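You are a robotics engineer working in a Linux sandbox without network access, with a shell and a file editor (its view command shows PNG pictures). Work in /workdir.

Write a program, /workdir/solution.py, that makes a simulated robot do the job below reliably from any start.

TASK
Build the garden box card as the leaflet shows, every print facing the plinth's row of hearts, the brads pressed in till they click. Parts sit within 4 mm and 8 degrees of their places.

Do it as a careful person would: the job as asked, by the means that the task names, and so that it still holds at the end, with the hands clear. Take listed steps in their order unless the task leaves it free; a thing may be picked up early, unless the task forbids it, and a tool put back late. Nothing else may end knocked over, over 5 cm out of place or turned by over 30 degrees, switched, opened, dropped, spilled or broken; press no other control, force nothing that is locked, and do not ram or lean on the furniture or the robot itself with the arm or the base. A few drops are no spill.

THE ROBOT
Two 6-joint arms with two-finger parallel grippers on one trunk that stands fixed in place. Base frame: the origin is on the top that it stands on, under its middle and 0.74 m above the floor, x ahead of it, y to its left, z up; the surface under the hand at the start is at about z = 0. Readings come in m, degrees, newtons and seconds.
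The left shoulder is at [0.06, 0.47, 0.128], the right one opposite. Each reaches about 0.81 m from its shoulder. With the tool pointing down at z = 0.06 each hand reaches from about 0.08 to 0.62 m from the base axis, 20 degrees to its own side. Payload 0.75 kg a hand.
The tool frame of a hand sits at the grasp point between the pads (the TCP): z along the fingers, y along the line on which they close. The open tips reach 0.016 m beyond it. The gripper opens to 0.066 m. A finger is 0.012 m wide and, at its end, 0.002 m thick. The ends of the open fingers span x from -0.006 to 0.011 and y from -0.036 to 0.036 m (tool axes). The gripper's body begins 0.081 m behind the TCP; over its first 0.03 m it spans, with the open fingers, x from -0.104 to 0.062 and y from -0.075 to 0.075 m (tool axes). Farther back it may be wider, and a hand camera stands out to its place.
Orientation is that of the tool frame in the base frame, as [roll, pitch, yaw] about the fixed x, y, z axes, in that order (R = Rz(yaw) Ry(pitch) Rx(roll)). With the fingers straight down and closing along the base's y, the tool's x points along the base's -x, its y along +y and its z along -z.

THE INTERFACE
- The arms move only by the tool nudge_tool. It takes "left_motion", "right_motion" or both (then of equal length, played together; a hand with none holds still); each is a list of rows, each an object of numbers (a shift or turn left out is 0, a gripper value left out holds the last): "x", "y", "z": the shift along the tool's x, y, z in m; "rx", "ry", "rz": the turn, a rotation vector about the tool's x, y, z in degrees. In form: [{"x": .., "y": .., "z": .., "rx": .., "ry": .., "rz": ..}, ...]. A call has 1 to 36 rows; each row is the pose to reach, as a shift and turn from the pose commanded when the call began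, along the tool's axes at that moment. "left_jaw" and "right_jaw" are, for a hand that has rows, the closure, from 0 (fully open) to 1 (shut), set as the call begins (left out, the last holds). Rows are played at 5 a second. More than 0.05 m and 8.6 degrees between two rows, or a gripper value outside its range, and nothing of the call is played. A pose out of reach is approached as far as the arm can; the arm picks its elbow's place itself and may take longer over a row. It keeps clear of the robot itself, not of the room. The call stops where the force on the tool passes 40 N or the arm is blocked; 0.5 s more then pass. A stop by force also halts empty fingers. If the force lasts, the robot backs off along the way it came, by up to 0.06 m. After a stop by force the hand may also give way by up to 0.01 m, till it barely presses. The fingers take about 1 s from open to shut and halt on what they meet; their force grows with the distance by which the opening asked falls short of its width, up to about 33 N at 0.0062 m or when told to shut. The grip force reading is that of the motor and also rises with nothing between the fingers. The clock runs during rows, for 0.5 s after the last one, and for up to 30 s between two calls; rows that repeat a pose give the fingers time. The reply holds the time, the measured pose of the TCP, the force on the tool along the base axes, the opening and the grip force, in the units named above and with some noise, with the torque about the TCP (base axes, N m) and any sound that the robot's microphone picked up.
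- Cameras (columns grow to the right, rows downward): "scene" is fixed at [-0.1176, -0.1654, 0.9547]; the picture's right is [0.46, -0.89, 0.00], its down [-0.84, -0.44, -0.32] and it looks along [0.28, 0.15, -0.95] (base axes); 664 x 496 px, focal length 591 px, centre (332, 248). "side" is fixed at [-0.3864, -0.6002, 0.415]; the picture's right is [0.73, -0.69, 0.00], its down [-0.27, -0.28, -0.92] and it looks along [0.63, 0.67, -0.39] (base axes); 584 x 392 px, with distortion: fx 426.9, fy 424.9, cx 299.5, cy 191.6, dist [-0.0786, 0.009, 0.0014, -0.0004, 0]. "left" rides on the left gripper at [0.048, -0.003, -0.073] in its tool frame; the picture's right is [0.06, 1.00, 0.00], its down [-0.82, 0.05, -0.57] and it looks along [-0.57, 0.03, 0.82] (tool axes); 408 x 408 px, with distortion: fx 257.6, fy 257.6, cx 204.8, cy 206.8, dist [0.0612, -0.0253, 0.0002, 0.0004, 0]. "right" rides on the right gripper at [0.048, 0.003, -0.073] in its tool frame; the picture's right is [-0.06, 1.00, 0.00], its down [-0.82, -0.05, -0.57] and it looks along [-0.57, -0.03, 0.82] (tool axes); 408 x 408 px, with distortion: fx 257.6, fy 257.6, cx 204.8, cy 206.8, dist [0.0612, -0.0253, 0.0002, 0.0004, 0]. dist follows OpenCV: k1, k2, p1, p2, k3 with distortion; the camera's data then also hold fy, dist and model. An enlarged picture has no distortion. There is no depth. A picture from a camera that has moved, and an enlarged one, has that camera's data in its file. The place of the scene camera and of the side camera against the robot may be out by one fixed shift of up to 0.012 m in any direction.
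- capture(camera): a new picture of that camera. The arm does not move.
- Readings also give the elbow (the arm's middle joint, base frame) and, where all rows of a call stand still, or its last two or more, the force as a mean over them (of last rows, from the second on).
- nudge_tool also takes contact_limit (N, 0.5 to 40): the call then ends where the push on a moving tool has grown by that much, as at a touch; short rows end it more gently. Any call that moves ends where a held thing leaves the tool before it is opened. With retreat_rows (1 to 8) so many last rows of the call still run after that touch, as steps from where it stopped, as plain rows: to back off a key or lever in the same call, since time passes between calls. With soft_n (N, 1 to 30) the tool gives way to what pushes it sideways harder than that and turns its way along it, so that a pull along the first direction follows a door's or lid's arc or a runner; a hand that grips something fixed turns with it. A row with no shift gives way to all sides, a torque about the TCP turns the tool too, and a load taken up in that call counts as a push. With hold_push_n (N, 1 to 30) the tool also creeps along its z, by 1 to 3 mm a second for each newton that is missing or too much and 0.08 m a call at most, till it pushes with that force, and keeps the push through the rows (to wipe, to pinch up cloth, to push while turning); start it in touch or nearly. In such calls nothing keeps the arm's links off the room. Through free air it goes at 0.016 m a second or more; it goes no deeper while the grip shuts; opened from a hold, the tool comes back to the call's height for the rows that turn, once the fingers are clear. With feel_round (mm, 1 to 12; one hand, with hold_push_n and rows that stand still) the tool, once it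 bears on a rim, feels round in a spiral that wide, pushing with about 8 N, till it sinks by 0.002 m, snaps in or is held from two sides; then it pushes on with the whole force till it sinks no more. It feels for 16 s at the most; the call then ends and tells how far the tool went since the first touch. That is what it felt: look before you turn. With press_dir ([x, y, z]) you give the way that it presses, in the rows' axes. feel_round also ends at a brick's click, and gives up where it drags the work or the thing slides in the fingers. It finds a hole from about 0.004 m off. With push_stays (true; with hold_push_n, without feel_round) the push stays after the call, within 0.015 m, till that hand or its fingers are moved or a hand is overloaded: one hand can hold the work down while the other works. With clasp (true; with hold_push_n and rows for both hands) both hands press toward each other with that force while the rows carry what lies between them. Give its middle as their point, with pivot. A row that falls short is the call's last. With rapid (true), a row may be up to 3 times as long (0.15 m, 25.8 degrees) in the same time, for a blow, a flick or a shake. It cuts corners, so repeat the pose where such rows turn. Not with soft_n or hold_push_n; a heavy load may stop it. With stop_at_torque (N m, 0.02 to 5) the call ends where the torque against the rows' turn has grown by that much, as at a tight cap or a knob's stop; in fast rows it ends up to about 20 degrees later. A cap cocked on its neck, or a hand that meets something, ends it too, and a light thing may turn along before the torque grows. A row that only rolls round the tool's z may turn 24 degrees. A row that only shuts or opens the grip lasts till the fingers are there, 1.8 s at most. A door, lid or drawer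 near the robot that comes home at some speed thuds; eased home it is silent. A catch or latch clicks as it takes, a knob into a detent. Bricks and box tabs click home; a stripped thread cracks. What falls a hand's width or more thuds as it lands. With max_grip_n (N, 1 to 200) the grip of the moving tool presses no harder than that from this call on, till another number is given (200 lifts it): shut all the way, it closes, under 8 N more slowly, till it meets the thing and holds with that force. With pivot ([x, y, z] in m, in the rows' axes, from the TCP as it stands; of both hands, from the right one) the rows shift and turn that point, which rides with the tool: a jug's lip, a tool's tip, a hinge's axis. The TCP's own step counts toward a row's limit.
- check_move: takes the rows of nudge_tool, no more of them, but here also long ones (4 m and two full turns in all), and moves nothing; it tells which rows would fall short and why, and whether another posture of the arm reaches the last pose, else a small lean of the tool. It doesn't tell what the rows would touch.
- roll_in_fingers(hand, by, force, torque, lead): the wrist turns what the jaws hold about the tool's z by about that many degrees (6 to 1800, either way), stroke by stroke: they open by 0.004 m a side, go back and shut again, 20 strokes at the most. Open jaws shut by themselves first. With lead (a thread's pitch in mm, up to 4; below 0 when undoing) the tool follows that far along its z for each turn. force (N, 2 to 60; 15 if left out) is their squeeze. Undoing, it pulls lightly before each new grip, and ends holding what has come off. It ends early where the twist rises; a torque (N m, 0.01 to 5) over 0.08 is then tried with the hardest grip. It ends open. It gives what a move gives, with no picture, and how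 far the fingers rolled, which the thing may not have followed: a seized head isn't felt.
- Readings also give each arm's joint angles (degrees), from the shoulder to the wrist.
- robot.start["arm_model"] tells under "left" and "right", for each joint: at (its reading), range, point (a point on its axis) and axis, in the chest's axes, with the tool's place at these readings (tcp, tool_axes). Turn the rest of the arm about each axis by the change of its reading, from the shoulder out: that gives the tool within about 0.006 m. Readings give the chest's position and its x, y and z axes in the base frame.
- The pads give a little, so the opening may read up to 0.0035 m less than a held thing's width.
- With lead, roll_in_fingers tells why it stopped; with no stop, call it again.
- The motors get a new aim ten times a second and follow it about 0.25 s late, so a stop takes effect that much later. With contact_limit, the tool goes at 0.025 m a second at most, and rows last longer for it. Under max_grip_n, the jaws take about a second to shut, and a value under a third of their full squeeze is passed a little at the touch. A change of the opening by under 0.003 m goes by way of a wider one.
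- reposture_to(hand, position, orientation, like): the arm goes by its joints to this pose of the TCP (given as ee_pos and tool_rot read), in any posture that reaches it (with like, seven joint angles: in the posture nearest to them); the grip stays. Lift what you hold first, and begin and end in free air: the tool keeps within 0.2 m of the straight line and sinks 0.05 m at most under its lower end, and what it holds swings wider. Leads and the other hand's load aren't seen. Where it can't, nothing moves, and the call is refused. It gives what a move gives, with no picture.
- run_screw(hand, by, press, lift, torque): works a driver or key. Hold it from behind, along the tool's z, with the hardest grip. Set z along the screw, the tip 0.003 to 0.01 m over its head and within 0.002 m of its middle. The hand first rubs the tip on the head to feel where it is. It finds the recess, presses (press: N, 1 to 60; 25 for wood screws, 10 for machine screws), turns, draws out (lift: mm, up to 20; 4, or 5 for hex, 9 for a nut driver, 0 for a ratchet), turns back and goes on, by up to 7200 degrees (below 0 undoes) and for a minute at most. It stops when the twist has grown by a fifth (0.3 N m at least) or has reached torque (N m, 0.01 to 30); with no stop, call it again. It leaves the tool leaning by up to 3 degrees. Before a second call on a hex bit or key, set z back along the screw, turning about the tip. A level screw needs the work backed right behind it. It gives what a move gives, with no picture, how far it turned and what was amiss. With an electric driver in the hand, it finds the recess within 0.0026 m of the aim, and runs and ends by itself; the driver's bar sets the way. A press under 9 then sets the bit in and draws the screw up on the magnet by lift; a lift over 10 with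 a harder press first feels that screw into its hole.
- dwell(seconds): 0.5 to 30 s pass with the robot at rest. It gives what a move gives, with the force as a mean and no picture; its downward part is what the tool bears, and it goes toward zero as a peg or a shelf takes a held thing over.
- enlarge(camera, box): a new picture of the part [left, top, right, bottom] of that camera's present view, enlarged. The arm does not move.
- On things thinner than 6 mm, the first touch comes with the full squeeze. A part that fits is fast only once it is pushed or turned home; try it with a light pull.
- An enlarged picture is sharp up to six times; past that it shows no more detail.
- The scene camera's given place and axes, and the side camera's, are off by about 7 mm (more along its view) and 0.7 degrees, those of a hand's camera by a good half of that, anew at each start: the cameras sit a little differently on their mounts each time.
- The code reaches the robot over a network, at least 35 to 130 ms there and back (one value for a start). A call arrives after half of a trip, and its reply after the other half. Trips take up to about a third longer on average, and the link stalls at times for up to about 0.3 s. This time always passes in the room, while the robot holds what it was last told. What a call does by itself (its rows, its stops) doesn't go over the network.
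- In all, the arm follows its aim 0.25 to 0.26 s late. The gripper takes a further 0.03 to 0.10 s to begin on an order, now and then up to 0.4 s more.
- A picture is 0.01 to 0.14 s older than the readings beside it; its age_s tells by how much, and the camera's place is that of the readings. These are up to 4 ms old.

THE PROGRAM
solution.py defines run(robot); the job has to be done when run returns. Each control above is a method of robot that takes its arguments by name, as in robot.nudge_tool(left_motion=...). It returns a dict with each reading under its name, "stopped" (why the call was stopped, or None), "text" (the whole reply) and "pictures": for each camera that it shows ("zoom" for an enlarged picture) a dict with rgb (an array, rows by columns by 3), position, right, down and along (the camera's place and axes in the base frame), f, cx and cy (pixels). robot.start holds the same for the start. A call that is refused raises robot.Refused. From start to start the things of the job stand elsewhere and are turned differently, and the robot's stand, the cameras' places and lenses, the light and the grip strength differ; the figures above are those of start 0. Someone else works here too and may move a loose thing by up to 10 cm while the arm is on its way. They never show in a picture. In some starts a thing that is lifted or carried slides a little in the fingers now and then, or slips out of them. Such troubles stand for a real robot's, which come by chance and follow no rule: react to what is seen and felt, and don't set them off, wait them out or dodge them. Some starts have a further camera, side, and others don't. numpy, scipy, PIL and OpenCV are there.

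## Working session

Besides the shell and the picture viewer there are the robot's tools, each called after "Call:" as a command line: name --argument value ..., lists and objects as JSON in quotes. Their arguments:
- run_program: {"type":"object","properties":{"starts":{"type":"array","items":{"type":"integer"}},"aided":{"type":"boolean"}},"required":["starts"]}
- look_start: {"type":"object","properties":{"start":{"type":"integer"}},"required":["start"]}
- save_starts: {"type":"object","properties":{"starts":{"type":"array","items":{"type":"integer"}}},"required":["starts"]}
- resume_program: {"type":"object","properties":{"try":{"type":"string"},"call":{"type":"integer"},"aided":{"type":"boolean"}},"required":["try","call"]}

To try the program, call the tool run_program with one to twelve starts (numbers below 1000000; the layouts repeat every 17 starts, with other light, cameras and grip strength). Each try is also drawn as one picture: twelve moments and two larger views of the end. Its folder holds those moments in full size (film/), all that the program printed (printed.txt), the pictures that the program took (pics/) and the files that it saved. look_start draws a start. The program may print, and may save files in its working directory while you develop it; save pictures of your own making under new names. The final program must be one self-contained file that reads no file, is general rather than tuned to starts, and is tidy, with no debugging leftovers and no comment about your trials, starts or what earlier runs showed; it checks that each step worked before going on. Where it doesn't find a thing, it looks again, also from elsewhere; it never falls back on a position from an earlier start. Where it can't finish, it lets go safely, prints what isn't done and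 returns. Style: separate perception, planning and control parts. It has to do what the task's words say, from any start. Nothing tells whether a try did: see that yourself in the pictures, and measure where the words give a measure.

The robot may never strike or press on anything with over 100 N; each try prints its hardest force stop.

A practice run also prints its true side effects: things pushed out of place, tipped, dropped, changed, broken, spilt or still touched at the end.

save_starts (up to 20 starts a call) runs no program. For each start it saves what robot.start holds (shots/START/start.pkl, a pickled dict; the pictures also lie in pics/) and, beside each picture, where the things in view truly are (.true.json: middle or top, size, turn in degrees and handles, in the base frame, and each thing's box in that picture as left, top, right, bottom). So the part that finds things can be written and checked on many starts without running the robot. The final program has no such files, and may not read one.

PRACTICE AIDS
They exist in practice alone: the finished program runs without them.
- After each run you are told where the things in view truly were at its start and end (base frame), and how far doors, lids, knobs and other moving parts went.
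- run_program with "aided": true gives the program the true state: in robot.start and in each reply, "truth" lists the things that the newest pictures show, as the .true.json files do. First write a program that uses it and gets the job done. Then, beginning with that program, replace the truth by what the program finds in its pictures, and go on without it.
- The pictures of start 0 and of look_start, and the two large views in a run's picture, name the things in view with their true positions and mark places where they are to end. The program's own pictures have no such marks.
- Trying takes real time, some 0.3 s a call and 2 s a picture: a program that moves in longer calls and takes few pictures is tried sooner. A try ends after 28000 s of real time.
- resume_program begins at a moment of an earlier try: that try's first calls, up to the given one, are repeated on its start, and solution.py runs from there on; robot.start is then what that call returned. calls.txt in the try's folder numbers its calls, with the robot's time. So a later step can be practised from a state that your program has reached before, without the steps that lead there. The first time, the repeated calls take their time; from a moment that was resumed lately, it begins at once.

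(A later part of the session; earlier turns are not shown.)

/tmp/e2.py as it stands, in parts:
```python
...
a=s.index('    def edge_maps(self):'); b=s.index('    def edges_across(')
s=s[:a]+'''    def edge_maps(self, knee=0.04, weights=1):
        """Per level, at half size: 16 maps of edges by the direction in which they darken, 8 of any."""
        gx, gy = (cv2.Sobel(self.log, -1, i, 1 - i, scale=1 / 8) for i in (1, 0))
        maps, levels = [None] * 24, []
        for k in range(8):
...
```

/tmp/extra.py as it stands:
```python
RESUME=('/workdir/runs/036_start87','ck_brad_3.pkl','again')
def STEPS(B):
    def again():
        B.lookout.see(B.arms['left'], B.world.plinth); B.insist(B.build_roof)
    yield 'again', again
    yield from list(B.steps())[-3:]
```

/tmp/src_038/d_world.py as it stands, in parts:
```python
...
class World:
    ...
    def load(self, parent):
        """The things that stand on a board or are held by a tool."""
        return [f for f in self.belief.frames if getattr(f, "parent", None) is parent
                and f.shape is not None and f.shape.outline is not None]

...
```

View /tmp/t.png

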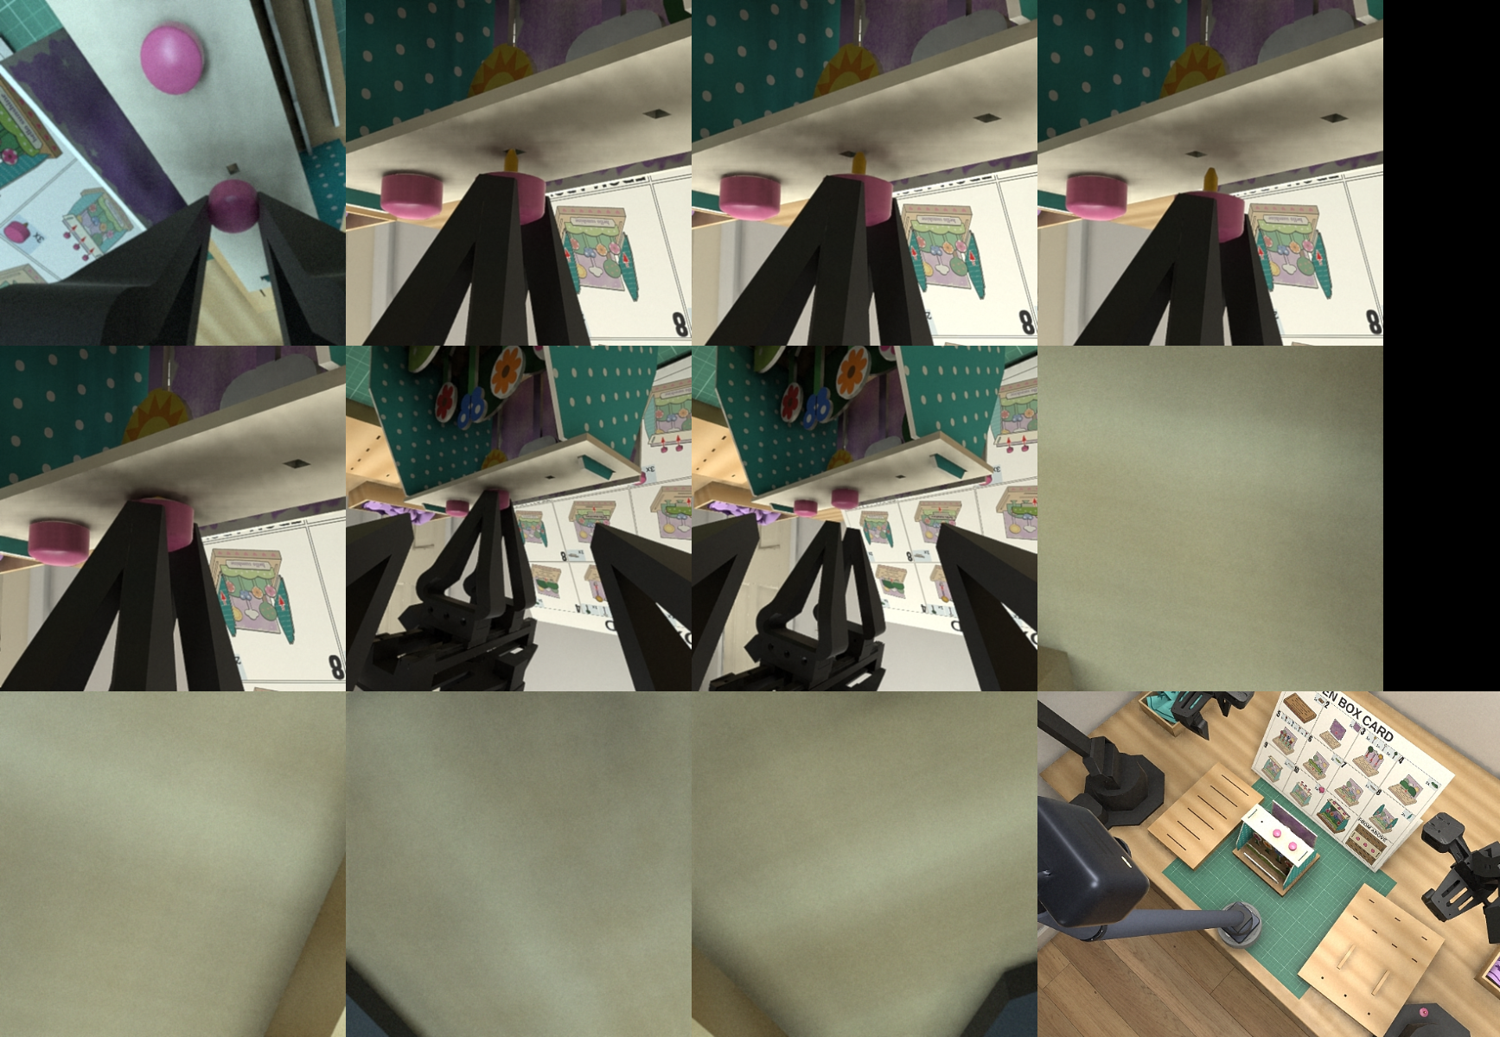

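```bash
cd /workdir && python3 - <<'E'
import json,glob,numpy as np,cv2
fs=sorted(glob.glob('runs/038_start125/film/*.png'))
ims=[cv2.imread(f) for f in fs]; print([f.split('/')[-1] for f in fs], ims[0].shape)
h,w=ims[0].shape[:2]
T=[cv2.resize(im,(400,int(400*h/w))) for im in ims]
cv2.imwrite('/tmp/t.png',np.vstack([np.hstack(T[i:i+4]) for i in (0,4,8)]))
d=json.load(open('runs/038_start125/pics/738_zoom.json')); im=cv2.imread('runs/038_start125/pics/738_zoom.png').astype(int)
m=(im[...,2]-im[...,1]>50)&(im[...,0]>im[...,1]); m[:400]=0; v,u=np.argwhere(m).mean(0); print(u,v)
ray=np.array(d['along'])+(u-d['cx'])/d['f']*np.array(d['right'])+(v-d['cy'])/d['f']*np.array(d['down']); p=np.array(d['position'])
for z in (0.011,0.031): print(p+ray*(z-p[2])/ray[2])
E
```

```text
['00_0s.png', '01_45s.png', '02_86s.png', '03_154s.png', '04_216s.png', '05_303s.png', '06_416s.png', '07_570s.png', '08_744s.png', '09_927s.png', '10_1088s.png', '11_1210s.png'] (400, 640, 3)
554.3684210526316 459.9736842105263
[ 0.13046004 -0.43570006  0.011     ]
[ 0.12566548 -0.43089437  0.031     ]
```

View /tmp/t.png

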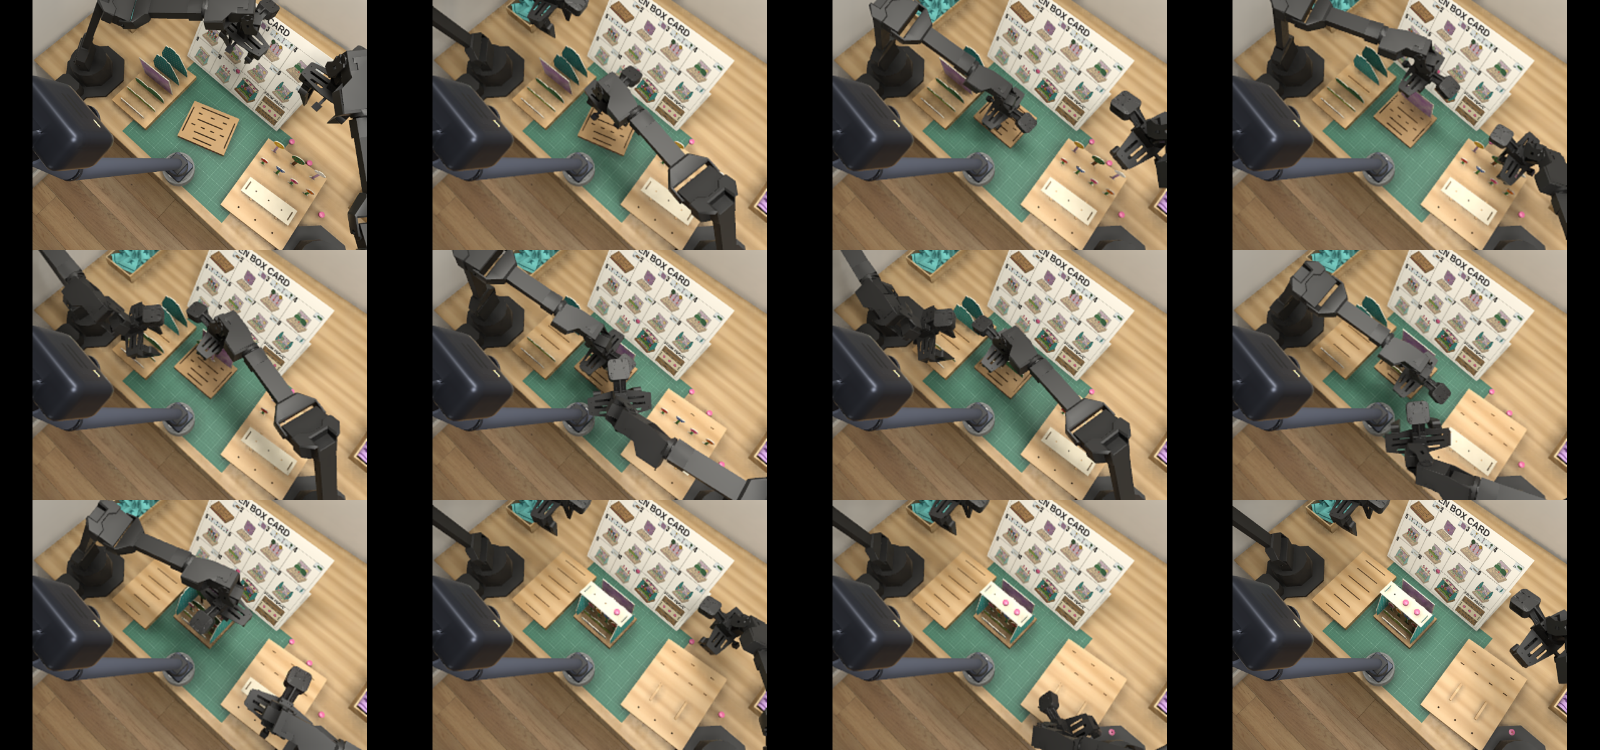

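```bash
cd /workdir && cat src/d3_fallen.py | sed -n 1,72p; python3 - <<'E'
import json,glob,numpy as np
for f in sorted(glob.glob(f'runs/038_start131/pics/*_zoom.json'))[-60:]:
    d=json.load(open(f)); p=np.array(d['position']); a=np.array(d['along']); t=(0.02-p[2])/a[2]
    print(f[-13:-10],p.round(2),round(d['f']),end=' | ')
E
```

```text
class FallenSearch:
    """Looks for a flat part that has fallen and may rest in any attitude, in several pictures at once."""

    # Rounds of refining: level of the edge maps, step in mm, and how many poses are kept.
    ROUNDS = ((2, 5, 400), (2, 4, 250), (1, 3, 160), (1, 3, 100), (1, 2, 60), (1, 2, 40), (0, 1.5, 30), (0, 1, 20),
              (0, 1, 20), (0, 0.5, 1))

    def __init__(self, world, part):
        self.world, self.part, self.views = world, part, []
        self.random = np.random.default_rng(0)
        self.middle = part.shape.corners().mean(0)
        self.place = apply(part.pose(), self.middle) * (1, 1, 0)
        points, normals = along_outline(part.shape.outline, 1 * MM)
        pick = self.random.permutation(np.linspace(0, len(points) - 1, 64).astype(int))
        self.points, self.tangents = (in_space(vectors[pick]).astype(np.float32)
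                                      for vectors in (points - self.middle[:2], normals[:, ::-1] * (1, -1)))

    def add(self, picture):
        """Keeps those edges of a picture that stand out and that no known thing explains."""
        screens, hulls = self.world.matcher.surroundings(picture, self.world.hands.values())
        weights = np.ones(picture.size[::-1])
        for pixel in Edges(picture, [thing for thing, _ in screens if thing is not self.part], screens, hulls).pixels:
            cv2.circle(weights, pixel.round().astype(int), 3, 0.3, -1)
        for mask, _ in hulls:
            weights[mask] = 0
        maps = [np.array([m - 0.8 * cv2.blur(m, (25, 25)) for m in (level[:16] + np.r_[level[16:], level[16:]]) / 2])
                for level in picture.edge_maps(0.1, weights)]
        lens = np.c_[np.eye(3, 2) * picture.focal, np.r_[picture.centre + 1, 2]]
        self.views.append(((lens @ inv(picture.camera.pose())[:3]).astype(np.float32), maps))

    def scores(self, poses, level, count=64):
        """How well the outline lies on edges at each pose; those count most that all darken the same way."""
        total = 0
        for camera, maps in self.views:
            seen = (camera @ poses.astype(np.float32)).transpose(1, 0, 2)
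            x, y, depth = seen[..., :3] @ self.points[:count].T + seen[..., 3:]
            dx, dy, dz = seen[..., :3] @ self.tangents[:count].T
            u, v = x / depth, y / depth
            bins = (np.arctan2(dy - v * dz, dx - u * dz) * (8 / np.pi) + 12.5).astype(np.int32)
            rows, columns = (w.clip(0, size - 1).astype(np.int32) for w, size in zip((v, u), maps[level].shape[1:]))
            total += np.maximum(*(maps[level][(bins + side) & 15, rows, columns].mean(1) for side in (0, 8)))
        return total

    def guesses(self, count, radius):
        """Random poses of the part's middle at rest: lying, propped up, on edge or anyhow."""
        random = self.random
        tilts = np.choose(random.choice(4, count, p=(0.2, 0.5, 0.15, 0.15)),
                          [0, random.normal(0, 18 * DEG, count), np.pi / 2, random.uniform(0, np.pi / 2, count)])
        yaws, spins = random.uniform(0, 2 * np.pi, (2, count))
        turns = Rotation.from_euler("ZXZ", np.c_[yaws, tilts + np.pi * random.integers(0, 2, count), spins]).as_matrix()
        places = self.place + in_space(random.normal(0, radius, (count, 2)))
        points = self.points[:20] @ turns.transpose(0, 2, 1) + places[:, None]
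        places[:, 2] = (self.world.level_at(points) - points[..., 2]).max(1) + 1 * MM
        return rigid(turns, places)

    def best(self):
        """The pose that explains the pictures best. With more pictures it is sought farther off."""
        batches = (self.guesses(10000, 0.025 + 0.007 * len(self.views)) for _ in range(50))
        poses = np.concatenate([batch[np.argsort(-self.scores(batch, 2, 28))[:12]] for batch in batches])
        for level, step, keep in self.ROUNDS:
            twists = self.random.normal(size=(30000, 6)) * spread(step, 2 * step)
            twists *= self.random.uniform(0, 1.5, (len(twists), 1))
            moves = rigid(Rotation.from_rotvec(twists[:, 3:]).as_matrix(), twists[:, :3])
            moves[:len(poses)] = np.eye(4)
            tried = moves[:len(moves) // len(poses) * len(poses)].reshape(-1, len(poses), 4, 4)
            tried = poses @ tried
            scores = self.scores(tried.reshape(-1, 4, 4), level).reshape(-1, len(poses))
            order = np.argsort(-scores.max(0))[:keep]
            poses = tried[scores.argmax(0)[order], order]
        return poses[0] @ shift(*-self.middle)


210 [0.03 0.28 0.25] 377 | 214 [0.13 0.29 0.17] 265 | 222 [ 0.04 -0.12  0.22] 472 | 227 [ 0.04 -0.12  0.22] 468 | 228 [0.19 0.1  0.16] 265 | 235 [ 0.04 -0.12  0.22] 466 | 239 [ 0.04 -0.12  0.22] 464 | 242 [ 0.04 -0.28  0.24] 272 | 245 [ 0.2  -0.35  0.16] 265 | 257 [0.03 0.26 0.22] 500 | 261 [0.03 0.26 0.22] 498 | 262 [0.17 0.04 0.14] 265 | 271 [0.03 0.26 0.22] 497 | 276 [0.03 0.26 0.22] 498 | 279 [ 0.04 -0.28  0.25] 266 | 283 [ 0.2  -0.39  0.17] 286 | 292 [0.04 0.24 0.22] 468 | 300 [-0.14 -0.19  0.97] 1561 | 301 [-0.39 -0.64  0.48] 1327 | 303 [ 0.13 -0.2   0.26] 265 | 306 [ 0.17 -0.28  0.27] 265 | 309 [ 0.21 -0.17  0.13] 665 | 311 [ 0.3  -0.26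  0.13] 739 | 313 [ 0.25 -0.05  0.13] 826 | 315 [ 0.47 -0.18  0.12] 671 | 319 [ 0.39 -0.07  0.15] 686 | 321 [ 0.35 -0.05  0.09] 685 | 325 [ 0.19 -0.11  0.16] 935 | 327 [ 0.26 -0.31  0.27] 265 | 331 [ 0.21 -0.19  0.13] 669 | 333 [ 0.3  -0.28  0.14] 746 | 335 [ 0.25 -0.07  0.14] 826 | 337 [ 0.46 -0.2   0.12] 670 | 341 [ 0.36 -0.12  0.16] 679 | 343 [ 0.36 -0.05  0.13] 787 | 346 [ 0.2  -0.13  0.12] 769 | 348 [ 0.1  -0.16  0.24] 265 | 352 [ 0.21 -0.19  0.14] 667 | 354 [ 0.3  -0.28  0.13] 752 | 356 [ 0.25 -0.07  0.14] 824 | 358 [ 0.46 -0.2   0.12] 663 | 362 [ 0.36 -0.12  0.17] 697 | 364 [ 0.36 -0.05  0.13] 802 | 367 [ 0.2  -0.13  0.11] 740 | 370 [ 0.15 -0.09  0.24] 265 | 374 [ 0.21 -0.19  0.14] 662 | 376 [ 0.29 -0.28  0.14] 738 | 378 [ 0.24 -0.07  0.14] 843 | 380 [ 0.46 -0.2   0.13] 671 | 384 [ 0.36 -0.12  0.18] 745 | 386 [ 0.35 -0.05  0.13] 889 | 389 [ 0.19 -0.13  0.13] 806 | 392 [ 0.26 -0.07  0.25] 265 | 396 [ 0.21 -0.19  0.13] 676 | 398 [ 0.29 -0.28  0.13] 744 | 400 [ 0.25 -0.07  0.14] 819 | 402 [ 0.47 -0.2   0.12] 690 | 405 [ 0.36 -0.12  0.17] 691 | 408 [ 0.36 -0.05  0.13] 764 | 411 [ 0.2  -0.13  0.11] 753 | 
```

```bash
cd /workdir; ls; wc -l src/*; cat mk.sh; cat build.py
```

```text
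__pycache__
an.py
arm1.py
body.py
body_probe1.py
brads.py
build.py
cov.py
cov2.py
dev.py
dr.py
dr.sh
drill1.txt
drill2.txt
drill3.txt
e1.py
e2.py
ed.py
ends.py
fit0.py
fs.py
ins.py
ins2.py
kin.py
lg.py
lg.sh
lib0.py
mk.sh
mk1.sh
mock.py
o001.jpg
off.py
pics
plot.py
pr.py
pr2.py
pr3.py
pr4.py
pr5.py
rep.py
roofs.py
runs
s001.pkl
sheet.py
shots
slips.py
solution.py
src
src_013
start0
t1.py
t10.py
t11.py
t12.py
t13.py
t14.py
t15.py
t16.py
t17.py
t18.py
t19.py
t2.py
t20.py
t21.py
t22.py
t23.py
t24.py
t25.py
t26.py
t3.py
t30.py
t31.py
t32.py
t33.py
t34.py
t4.py
t5.py
t6.py
t7.py
t8.py
t9.py
tile.py
truth.py
u.py
v
why.py
   114 src/a_geometry.py
   290 src/b_models.py
   323 src/c_perception.py
    83 src/d2_brads.py
    85 src/d3_fallen.py
   262 src/d_world.py
    60 src/e_kin.py
   135 src/f2_grips.py
   168 src/f3_brads.py
   130 src/f4_rescue.py
   249 src/f_plan.py
   228 src/g_control.py
   713 src/h_job.py
  2840 total
#!/bin/bash
# mk.sh [python snippet appended to the dev build]
printf '%s\n' "$1" > /tmp/extra.py
python3 build.py solution.py dev.py /tmp/extra.py && python3 -m py_compile solution.py
import sys,re,glob
out=sys.argv[1];files=sorted(glob.glob('src/*.py'),key=lambda f:f.replace('_','0_',1) if f[5]=='_' else f)+sys.argv[2:]
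s='\n\n\n'.join(t for t in (open(f).read().strip('\n') for f in files) if t)+'\n'
open(out,'w').write(s)
```

```bash
cd /workdir; cat src/g_control.py
```

```text
# ======================================================================================
# Control
# ======================================================================================


class Slack:
    """By how much each joint trails its command: a sag, plus friction against its last motion."""

    BOUNDS = [[(-sag, 0.05) for sag in (0.7, 2.0, 1.8, 0.9, 0.9, 0.9)], [(0.8, 1.0)] * 6]

    def __init__(self):
        self.state = np.radians([(0, 0.2), (-0.65, 0.55), (-0.5, 0.45), (0, 0.15), (0, 0.2), (0, 0.2)])
        self.scale = np.radians([0.06, 0.25, 0.25, 0.08, 0.08, 0.08])
        self.covariance = np.eye(2) * np.square(self.scale)[:, None, None]

    def lead(self, directions):
        return self.state[:, 0] + directions * self.state[:, 1]

    def learn(self, directions, trailing, travel):
        drift = np.square(self.scale * min(1.0, 0.15 + travel))
        self.covariance += drift[:, None, None] * np.diag([1, 0.15])
        for k in np.flatnonzero(abs(directions) == 1):
            row = np.array([1, directions[k]])
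            gain = self.covariance[k] @ row / (row @ self.covariance[k] @ row + (0.06 * DEG) ** 2)
            self.state[k] += gain * np.clip(trailing[k] - row @ self.state[k], -0.6 * DEG, 0.6 * DEG)
            self.covariance[k] -= np.outer(gain, row @ self.covariance[k])
        self.state = np.clip(self.state, *np.radians(self.BOUNDS))


class Interrupted(Trouble):
    """The robot stopped a motion by itself."""

    def __init__(self, arm, reason):
        super().__init__("the " + arm.side + " arm stopped: " + reason)
        self.arm, self.slipped = arm, "left the tool" in reason


class Arm:
    """Moves one arm and takes pictures with its camera."""

    def __init__(self, robot, world, side):
        self.robot, self.world, self.side = robot, world, side
        self.hand = world.hands[side]
        self.plan = Planner(world, self.hand)
        self.slack = Slack()
        self.other = None        # the other arm
        self.aim = None          # the posture that was last commanded

    def receive(self, reply):
        for hand in self.world.hands.values():
            hand.read(reply)
        return self.world.listen(reply)

    def take_over(self):
        """Commands the present posture outright, so that later rows start from a known pose."""
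        self.aim = self.hand.angles + self.slack.lead(0)
        pose = self.hand.kinematics.forward(self.aim)[0]
        try:
            self.receive(self.robot.reposture_to(
                hand=self.side, position=pose[:3, 3].tolist(), like=np.insert(np.degrees(self.aim), 2, 0).tolist(),
                orientation=Rotation.from_matrix(pose[:3, :3]).as_euler("xyz", degrees=True).tolist()))
        except self.robot.Refused:       # too near to something; after a stop the command is the measured pose
            self.aim = self.hand.angles

    def send(self, aims, gap=None, **options):
        """Plays commanded postures as rows, with more rows in between where two are too far apart."""
        def pose(angles):
            return self.hand.kinematics.forward(angles)[0]

        if self.aim is None:
            self.take_over()
        rows = []
        for a, b in zip([self.aim] + aims, aims):
            move = pose_twist(inv(pose(a)) @ pose(b))
            rows += list(np.linspace(a, b, int(max(norm(move[:3]) / 0.044, norm(move[3:]) / (7.8 * DEG))) + 2)[1:])
        if gap is not None:
            options[self.side + "_jaw"] = float(np.clip(1 - gap / MAX_GAP, 0, 1))
        while rows:
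            origin = inv(pose(self.aim))
            moves = [pose_twist(origin @ pose(angles)) / np.repeat((1, DEG), 3) for angles in rows[:36]]
            motion = [dict(zip(("x", "y", "z", "rx", "ry", "rz"), move.tolist())) for move in moves]
            reply = self.receive(self.robot.nudge_tool(**{self.side + "_motion": motion}, **options))
            if reply["stopped"] or "out of reach" in reply["text"]:
                self.aim = None
                raise Interrupted(self, reply["stopped"] or "it cannot get any farther")
            self.aim, rows = rows[len(motion) - 1], rows[36:]
            if self.hand.empty and self.world.load(self.hand.tool):
                raise Interrupted(self, "the held thing has left the tool")

    def follow(self, path, gap=None, hold=1, touching=False, **options):
        """Goes through postures, leading each joint by its slack; learns the slack in free air."""
        start = self.hand.angles
        directions = np.clip(np.diff([start] + path, axis=0) / (0.03 * DEG), -1, 1)
        aims = [angles + self.slack.lead(direction) for angles, direction in zip(path, directions)]
        self.send(aims + aims[-1:] * hold, gap, **options)
        if not touching:
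            self.slack.learn(directions[-1], aims[-1] - self.hand.angles, norm(path[-1] - start))

    def move(self, poses, step=0.01, **options):
        self.follow(self.plan.line(poses, step), **options)

    def travel(self, angles, gap=None):
        """Goes to a posture by a free route; the fingers move on the way only if they have room at both ends."""
        widest = max(self.hand.gap, gap or 0)
        ends = (self.hand.angles, angles)
        if gap is None or min(map(Obstacles(self.world, self.hand, widest).clearance, ends)) > 8 * MM:
            self.follow(self.plan.route(angles, widest), gap)
        elif gap < widest:
            self.follow(self.plan.route(angles, self.set_gap(gap)))
        else:
            self.follow(self.plan.route(angles, self.hand.gap))
            self.set_gap(gap)

    def park(self):
        """Takes the hand out of the way, high up on its own side."""
        sign = self.hand.sign
        angles = self.plan.solve(shift(0.24, 0.27 * sign, 0.27) @ tool_axes(100 * DEG * sign, 10 * DEG))
        if abs(angles - self.hand.angles).max() > 4 * DEG:
            self.travel(angles)

    def approach(self, pose, gap, height):
        """Travels to the given height above a pose, coming down the last part on a straight line."""
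        angles = self.plan.solve(self.plan.clear_above(pose, gap or self.hand.gap, height), leeway=Planner.LEEWAY)
        try:
            self.travel(angles, gap)
        except Unreachable:
            if self.world.load(self.other.hand.tool):
                raise
            self.other.park()
            self.travel(angles, gap)
        self.move([raised(pose, height)])

    def withdraw(self, height, step=4 * MM):
        """Rises slowly out of touch, and on until the hand can travel freely."""
        self.move([raised(self.hand.pose(), height)], step, touching=True, hold=0)
        self.move([self.plan.clear_above(self.hand.pose(), self.hand.gap, 0.01)], 8 * MM, hold=0)

    def visit(self, target, azimuth, elevation, distance, other_postures=(), count=3):
        """Goes to one viewing posture after another, and pauses at each."""
        for angles in itertools.islice(self.plan.views(target, azimuth, elevation, distance, other_postures), count):
            try:
                if abs(angles - self.hand.angles).max() > 2 * DEG or self.hand.gap < MAX_GAP - 2 * MM:
                    self.travel(angles, MAX_GAP)
            except Unreachable:
                continue
            yield True

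    def misfit(self, goal, points, axes):
        """How far points of the tool are from where the goal puts them, along the given axes."""
        return (apply(self.hand.pose(), points) - apply(goal, points)) @ axes

    def settle(self, goal, tolerance, points=((0, 0, TIP),), axes=np.eye(3), tries=8):
        """Corrects until the points are within the tolerance (mm), or the tries are used up."""
        for count in range(tries):
            if (abs(self.misfit(goal, points, axes)) < np.multiply(tolerance, MM * (1 + 0.08 * count))).all():
                return
            self.move([goal], 0.01, hold=0)

    def push(self, goal):
        """Goes down into a tight place. The arm gives way outward there, so it aims a little toward its shoulder."""
        inward = unit(self.hand.kinematics.points[1, :2] - goal[:2, 3])
        self.move([shift(*inward * 1.2 * MM) @ goal], 1.5 * MM, touching=True)

    def insert(self, goal):
        """Goes down into a hole, steering back if the arm gives way to one side; returns how far it stays short."""
        aside = np.zeros(2)
        for _ in range(3):
            self.move([shift(*aside) @ goal], 1.5 * MM, touching=True)
            *drift, short = self.misfit(goal, (0, 0, TIP), np.eye(3))
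            if short < 2.5 * MM or norm(drift) < 1 * MM:
                break
            aside -= np.clip(drift, -2 * MM, 2 * MM)
        return short

    def sink(self, goal, tolerance):
        """Goes down to a pose against light resistance, pushing on while the hand stays too high."""
        extra = 0.0
        for _ in range(3):
            self.move([raised(goal, -extra)], 1.5 * MM, touching=True)
            high = self.hand.pose()[2, 3] - goal[2, 3]
            if high < tolerance:
                return
            extra += min(high, 2 * MM) * 0.7

    def dip(self, depth):
        """Lowers the tool by the shoulder alone. At the shoulder's height it then comes down without drifting."""
        reach = norm((self.hand.pose()[:3, 3] - self.hand.kinematics.points[1])[:2])
        goal, aim = self.hand.angles[1] + depth / reach, self.aim.copy()
        aim[1] = goal + self.slack.lead(1)[1]
        for _ in range(2):
            self.send(list(np.linspace(self.aim, aim, 6)[1:]))
            short = goal - self.hand.angles[1]
            if short * reach < 1.5 * MM:
                return
            aim[1] += min(short, 3 * MM / reach)

    def set_gap(self, gap, rows=4, **options):
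        """Opens or shuts the fingers with the joints relaxed, and returns the opening reached."""
        for _ in range(3):
            before = self.hand.gap
            self.send([self.hand.angles + self.slack.lead(0)] * rows, gap, **options)
            if abs(self.hand.gap - gap) < 1 * MM or abs(self.hand.gap - before) < 0.3 * MM:
                break
        return self.hand.gap

    def photograph(self, points=None, margin=12 * MM):
        """A picture of the hand's camera, enlarged on the given points."""
        return photograph(self.robot, self.world, self.hand.camera, points, margin)


def photograph(robot, world, camera, points=None, margin=12 * MM):
    lens = robot.start["pictures"][camera.name]
    size = np.array(lens["rgb"].shape[1::-1], float)
    low, high = np.zeros(2), size
    if points is not None:
        local = apply(inv(camera.pose()), points)
        depth = np.maximum(local[:, 2:], 0.02)
        pixels = local[:, :2] / depth * lens["f"] + (lens["cx"], lens["cy"])
        border = margin * lens["f"] / depth
        low, high = np.clip((pixels - border).min(0), 0, size), np.clip((pixels + border).max(0), 0, size)
    extent = size * np.clip(((high - low) / size).max(), 1 / 5, 1)
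    corner = np.clip((low + high - extent) / 2, 0, size - extent)
    box = np.clip(np.r_[corner, corner + extent], 0, np.r_[size, size])
    data = world.listen(robot.enlarge(camera=camera.name, box=box.tolist()))["pictures"]["zoom"]
    if camera.name in world.hands:
        hand = world.hands[camera.name]
        hand.note(camera_pose(data) @ inv(hand.mount), hand.angles)
    return Picture(data, camera)
```

```bash
cd /workdir; cat src/h_job.py | sed -n 1,380p
```

```text
# ======================================================================================
# The job
# ======================================================================================


class Lost(Trouble):
    """A thing is not where it was believed to be."""

    def __init__(self, thing):
        super().__init__("the " + thing.name + " is not where it was")
        self.thing = thing


def corners_of(*things):
    return np.vstack([apply(thing.pose(), thing.shape.corners()) for thing in things])


class Lookout:
    """Takes the pictures that keep the world up to date, and looks for what is missing."""

    BENCH = [(0.1, -0.08), (0.28, -0.27), (0.08, 0.1), (0.02, -0.26), (0.26, 0.05), (0.22, 0.28), (0.02, 0.26)]

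    def __init__(self, robot, world, arms):
        self.robot, self.world, self.arms = robot, world, arms

    def park(self):
        for arm in self.arms.values():
            arm.park()

    def free_arms(self, place):
        arms = [arm for arm in self.arms.values() if not self.world.load(arm.hand.tool)]
        return sorted(arms, key=lambda arm: -arm.hand.sign * (place[1] - 0.03))

    def wide_pictures(self, points, margin):
        """Pictures of a region: from the fixed cameras, then from the hands, from ever new sides."""
        place = points.mean(0)
        self.park()
        for camera in self.world.fixed_cameras.values():
            yield photograph(self.robot, self.world, camera, points, margin)
        for arm, azimuth in itertools.product(self.free_arms(place), (180, 130, 80)):
            for _ in arm.visit(place, azimuth * DEG * arm.hand.sign, 68 * DEG, 0.28, count=1):
                yield arm.photograph()
            arm.park()

    def bench_pictures(self):
        """Pictures that together show the whole bench."""
        self.park()
        for camera in self.world.fixed_cameras.values():
            yield photograph(self.robot, self.world, camera)
        for azimuth, place in itertools.product((100, 170), in_space(self.BENCH)):
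            arm = self.free_arms(place)[0]
            arm.other.park()
            for _ in arm.visit(place, azimuth * DEG * arm.hand.sign, 72 * DEG, 0.27, count=1):
                yield arm.photograph()

    def find(self, thing, span, sigma):
        """Looks for a board that may have been moved, and turned by up to `span` degrees."""
        self.world.belief.loosen(thing, sigma)
        for picture in self.wide_pictures(corners_of(thing), 2 * sigma[0]):
            if self.world.search(picture, thing, np.arange(-span, span + 1, 8) * DEG):
                return
        raise Trouble("the " + thing.name + " cannot be found")

    def see(self, arm, thing, held=None, points=None):
        """Measures a thing with its load, and a part held near it, with one picture of a hand's camera.

        Tells whether the held part was seen.
        """
        world = self.world
        if points is None:
            points = corners_of(*world.with_load(thing), *[held] * bool(held))
        picture = arm.photograph(points, 8 * MM)
        if not world.track(picture, thing):
            raise Lost(thing)
        seen = held and world.track(picture, held)
        if thing is world.plinth:
            world.track_sway(picture)
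        return seen

    def glance(self, arm, thing, held):
        """Adds what the hand's own camera shows of a thing beyond the part that it holds."""
        picture = arm.photograph(corners_of(*self.world.with_load(thing), held), 8 * MM)
        if self.world.track(picture, thing, (0,)):
            self.world.track(picture, held, (0,))
            if thing is self.world.plinth:
                self.world.track_sway(picture)

    def see_from(self, arm, thing, azimuth, elevation, distance):
        for _ in arm.visit(corners_of(*self.world.with_load(thing)).mean(0), azimuth, elevation, distance, count=2):
            try:
                return self.see(arm, thing)
            except Lost:
                continue
        raise Lost(thing)

    def see_boards_near(self, arm, place):
        for board in self.world.boards:
            if self.world.over(board, place, 35 * MM):
                self.world.track(arm.photograph(), board, (1,))

    def examine(self, part, pose):
        """Checks the pose of a fallen part from two sides, and finds out which of its faces is which."""
        world, middle = self.world, apply(pose, part.shape.corners().mean(0))
        for arm in self.free_arms(middle):
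            arm.other.park()
            toward = unit((arm.hand.kinematics.points[1] - middle) * (1, 1, 0))
            x, y, _ = pose[:3, 2] * np.sign(pose[:3, 2] @ (toward + UP)) + 0.3 * toward
            world.attach(part, None, pose, spread(2, 3))
            confirmed, face_known = 0, False
            for turned in np.radians([0, 60, -60, 150]):
                for _ in arm.visit(middle, np.arctan2(y, x) + turned, 50 * DEG, 0.19, count=1):
                    self.see_boards_near(arm, middle)
                    picture = arm.photograph(corners_of(part), 15 * MM)
                    if world.confirm(picture, [part], 0.72):
                        facing = part.pose()[:3, 2] @ unit(picture.camera.pose()[:3, 3] - middle)
                        if not face_known and abs(facing) > 0.4:
                            face_known = True
                            if (facing > 0) != (part is world.roof or shows_print(world, picture, part)):
                                world.turn_over(part)
                        elif confirmed and face_known:
                            return True
                        confirmed += 1
        world.lose(part)
        return False

    def find_fallen(self, part):
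        """Looks for a card or the roof round its last known place, from ever more sides."""
        world, search = self.world, FallenSearch(self.world, part)
        world.lose(part)
        for picture in self.wide_pictures(search.place + block((-0.13, 0.13), (-0.13, 0.13), [0.01]), 0):
            for board in world.boards:
                world.track(picture, board, (0,))
            search.add(picture)
            if len(search.views) > len(world.fixed_cameras) + 1 and self.examine(part, search.best()):
                return world.lay_flat(part)
        raise Trouble("the " + part.name + " cannot be found")

    def inspect(self, brad, spot):
        """Looks closely at a spot from two sides; if a brad lies there, measures how it rests."""
        world, scores = self.world, []
        for arm in self.free_arms(spot):
            arm.other.park()
            toward = arm.hand.kinematics.points[1] - spot
            for turned in np.radians([-45, 45, -135, 135]):
                for _ in arm.visit(spot, np.arctan2(toward[1], toward[0]) + turned, 52 * DEG, 0.16, count=1):
                    self.see_boards_near(arm, spot)
                    sighting = sight_brad(world, arm.photograph(spot[None], 32 * MM), spot)
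                    scores += [sighting.scores] if sighting else []
                    if sighting and len(scores) > 1 and world.adopt_brad(brad, sighting, np.mean(scores, axis=0)):
                        return True
        return False

    def find_brad(self, brad):
        world, tried = self.world, []
        pictures = self.bench_pictures()
        while True:
            while world.spots:
                spot = world.spots.pop(0)
                if all(norm(spot - other) > 15 * MM for other in tried):
                    tried.append(spot)
                    if self.inspect(brad, spot):
                        return
            picture = next(pictures, None)
            if picture is None:
                raise Trouble("a brad cannot be found")
            world.note_spots(brad_spots(world, picture))

    def see_fingertips(self, arm):
        hand = arm.hand
        hand.fingertips.shape = fingertips_shape(hand.gap)
        picture = arm.photograph(apply(hand.pose(), hand.fingertips.shape.rows[:, :3]), 8 * MM)
        return self.world.confirm(picture, [hand.fingertips], hidden=False)

    def calibrate(self, arm):
        """Learns where the camera sits from the fingertips, and the joints' errors from the plinth."""
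        world, sign, known = self.world, arm.hand.sign, 0
        for azimuth, elevation in ((110, 52), (180, 72), (40, 72)):
            for _ in arm.visit(world.plinth.pose()[:3, 3], azimuth * DEG * sign, elevation * DEG, 0.21, count=1):
                known += known < 2 and bool(self.see_fingertips(arm))
                self.see(arm, world.plinth)
        for _ in arm.visit(np.array([0.12, 0.03 + 0.04 * sign, 0]), 130 * DEG * sign, 75 * DEG, 0.25, count=1):
            world.note_spots(brad_spots(world, arm.photograph()))
        arm.park()

    def survey(self):
        world = self.world
        self.find(world.plinth, 180, spread((20, 20, 0), 0))
        for thing in (*world.racks.values(), world.easel):
            self.find(thing, 8, spread((15, 15, 0), 0))
        world.note_spots(brad_spots(world, next(self.bench_pictures())))


class Watch:
    """The free hand's view of a part that the other hand brings to the plinth."""

    def __init__(self, lookout, arm, part, goals, *view):
        self.lookout, self.arm, self.part, self.post = lookout, arm.other, part, None
        self.posts = self.arm.visit(*view, [arm.plan.solve(pose, leeway=Planner.LEEWAY) for pose in goals])
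        self.move_on()
        self.look()

    def move_on(self):
        if not next(self.posts, False):
            raise Trouble("the " + self.part.name + " cannot be seen from any side")
        self.post = self.arm.hand.angles

    def resume(self):
        """Returns to the post after making way for the other arm."""
        try:
            if abs(self.post - self.arm.hand.angles).max() > 4 * DEG:
                self.arm.travel(self.post)
        except Unreachable:
            self.move_on()

    def look(self):
        self.resume()
        self.lookout.see(self.arm, self.lookout.world.plinth)

    def measure(self, thing, points=None):
        """Measures the held part against a thing, from another post if it does not show from this one."""
        self.resume()
        while not self.lookout.see(self.arm, thing, self.part, points):
            if self.arm.other.hand.empty:
                raise Lost(self.part)
            self.move_on()


class Builder:
    """The steps of the leaflet."""

    # Where a tab is aimed at one try after another, along and across its slot.
    SEARCH = MM * np.array([(0, 0), (0, 0), (0, 0.7), (0, -0.7), (0.8, 0), (-0.8, 0),
                            (0, 0), (0, 1.4), (0, -1.4), (0, 0)])

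    def __init__(self, robot):
        self.world = World(robot.start)
        left, right = (Arm(robot, self.world, side) for side in ("left", "right"))
        left.other, right.other = right, left
        self.arms = {"left": left, "right": right}
        self.lookout = Lookout(robot, self.world, self.arms)
        self.plans = {}
        self.missed = []         # tool poses at which the fingers did not get what they reached for

    # ---- what all steps share

    def insist(self, step, *arguments):
        """Repeats a step after backing off from what stopped it, or looking for what it has lost."""
        setback = None
        for _ in range(12):
            try:
                if isinstance(setback, Interrupted):
                    self.back_off(setback.arm, setback.slipped)
                elif setback:
                    self.look_for(setback.thing)
                return step(*arguments)
            except (Interrupted, Lost) as trouble:
                setback = trouble
        raise setback

    def look_for(self, thing):
        world, hand = self.world, self.world.holder(thing)
        if hand and hand.empty:
            self.back_off(self.arms[hand.side], True)
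        elif hand:
            world.allow_move(thing, 4)
        elif thing in world.boards:
            self.lookout.find(thing, 24, World.MOVED * 1.4)
        elif thing.parent:
            self.look_for(thing.parent)
        else:
            world.lose(thing)

    def back_off(self, arm, slipped):
        if slipped or arm.hand.empty:
            for part in self.world.load(arm.hand.tool):
                self.world.lose(part)
        arm.withdraw(20 * MM)

    def close_on(self, arm, goal, width):
        """Moves the open fingers round a thing and shuts them; tells whether they have got it."""
        with suppress(Interrupted):
            arm.move([goal], 4 * MM)
            arm.settle(goal, (1.2, 0.6, 1.2), axes=goal[:3, :3], tries=4)
            arm.set_gap(0)
        return abs(arm.hand.gap - width + 0.6 * MM) < 1 * MM + 0.06 * width

    def grasp(self, arm, part, grip, opening, width, way_back=UP):
        """Goes to a part against the direction `way_back`, with close looks at it on the way, and pinches it."""
        world = self.world
        bearer = part.parent if part.parent in world.boards else part

        def before(distance):
            return shift(*way_back * distance) @ part.pose() @ grip

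        def look():
            if bearer is part and width <= 2 * MM:     # a lone card shows only its edge, too little to insist on
                world.track(arm.photograph(corners_of(part)), part, (0,))
            else:
                self.lookout.see(arm, bearer)

        self.missed.append(before(0))
        arm.approach(before(0.03), opening, 0)
        look()
        arm.move([before(19 * MM)])
        if bearer is part:
            look()
        arm.settle(before(17 * MM), (2, 1, 2), axes=before(0)[:3, :3])
        if not self.close_on(arm, before(0), width):
            arm.set_gap(opening)
            arm.move([before(0.03)], 4 * MM, touching=True)
            world.touched(bearer)
            raise Lost(bearer)
        self.missed.pop()
        world.pinched(part, arm.hand, grip)
        world.belief.loosen(bearer, World.SLID * (bearer is not part))

    def offset(self, part, home, point=(0, 0, 0)):
        """How far a point of a part is from its place, as a twist in the axes of the part's home on the plinth."""
        return pose_twist(inv(self.world.plinth.pose() @ home @ shift(*point)) @ part.pose() @ shift(*point))

    # ---- the plinth

    def face_plinth(self):
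        """Slides the plinth to the work place, with its hearts toward the robot."""
        world, arm = self.world, self.arms["left"]
        plinth = world.plinth
        for _ in range(6):
            error = pose_twist(inv(WORK_PLACE) @ plinth.pose())
            if norm(error[:2]) < 8 * MM and abs(error[5]) < 4 * DEG:
                return
            self.make_room()
            arm.other.park()
            grip, poses = plinth_grip(arm.plan, plinth_slide(world))
            arm.approach(plinth.pose() @ grip, 42 * MM, 0.06)
            self.lookout.see(arm, plinth)
            arm.move([raised(plinth.pose() @ grip, 9 * MM)], 8 * MM)
            self.lookout.see(arm, plinth)
            arm.settle(raised(plinth.pose() @ grip, 5 * MM), (1.5, 0.45, 1), axes=plinth.pose()[:3, :3])
            arm.sink(plinth.pose() @ grip, 0.5 * MM)
            if abs(arm.set_gap(0) - 39 * MM) < 4 * MM:
                self.drag_plinth(arm, poses)
            if arm.hand.gap > 35 * MM:
                self.lever_out(arm)
            else:
                arm.withdraw(15 * MM)
                world.belief.loosen(plinth, World.SLID * 4)
            self.lookout.see_from(arm, plinth, 110 * DEG, 55 * DEG, 0.21)
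        raise Trouble("the plinth does not come to the work place")

    def drag_plinth(self, arm, poses):
        plinth = self.world.plinth
        grip, level = inv(plinth.pose()) @ arm.hand.pose(), plinth.pose()[2, 3]
        try:
            arm.move([at_height(pose, level) @ grip for pose in poses], 5 * MM, touching=True, hold=2)
        except Interrupted:
            pass
        reached = arm.hand.pose() @ inv(grip)
        plinth.value = flat(*reached[:2, 3], level, heading(reached))

    def lever_out(self, arm):
        """Frees the fingertips, which wedge in the slots: each comes out while the other holds the plinth down."""
        world, start, gap = self.world, arm.hand.pose(), arm.hand.gap
        for sign in (1, -1, 1):
            def rocked(first, second, opening):
                return start @ shift(0, sign * gap / 2, TIP - first * MM) \
                    @ turn(x=sign * (second - first) * MM / opening) @ shift(0, -sign * opening / 2, -TIP)

            wide = gap + 12 * MM
            arm.move([rocked(0, 0, gap)], 3 * MM, gap=gap + 3.5 * MM, touching=True, hold=3)
            arm.move([rocked(0, 6, gap)], 2 * MM, touching=True)
            arm.move([rocked(0, 6, wide)], 2 * MM, gap=wide, touching=True, hold=2)
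            arm.move([rocked(0, 1, wide), rocked(9, 1, wide), rocked(14, 14, wide)], 2 * MM, touching=True)
            world.belief.loosen(world.plinth, World.SLID * 4)
            if world.track(arm.photograph(), world.plinth):
                return arm.withdraw(5 * MM)
        raise Trouble("the plinth does not come off the fingers")

    def make_room(self):
        """Sets aside the brads that lie where the plinth is to go."""
        world, brad = self.world, self.world.brads[0]
```

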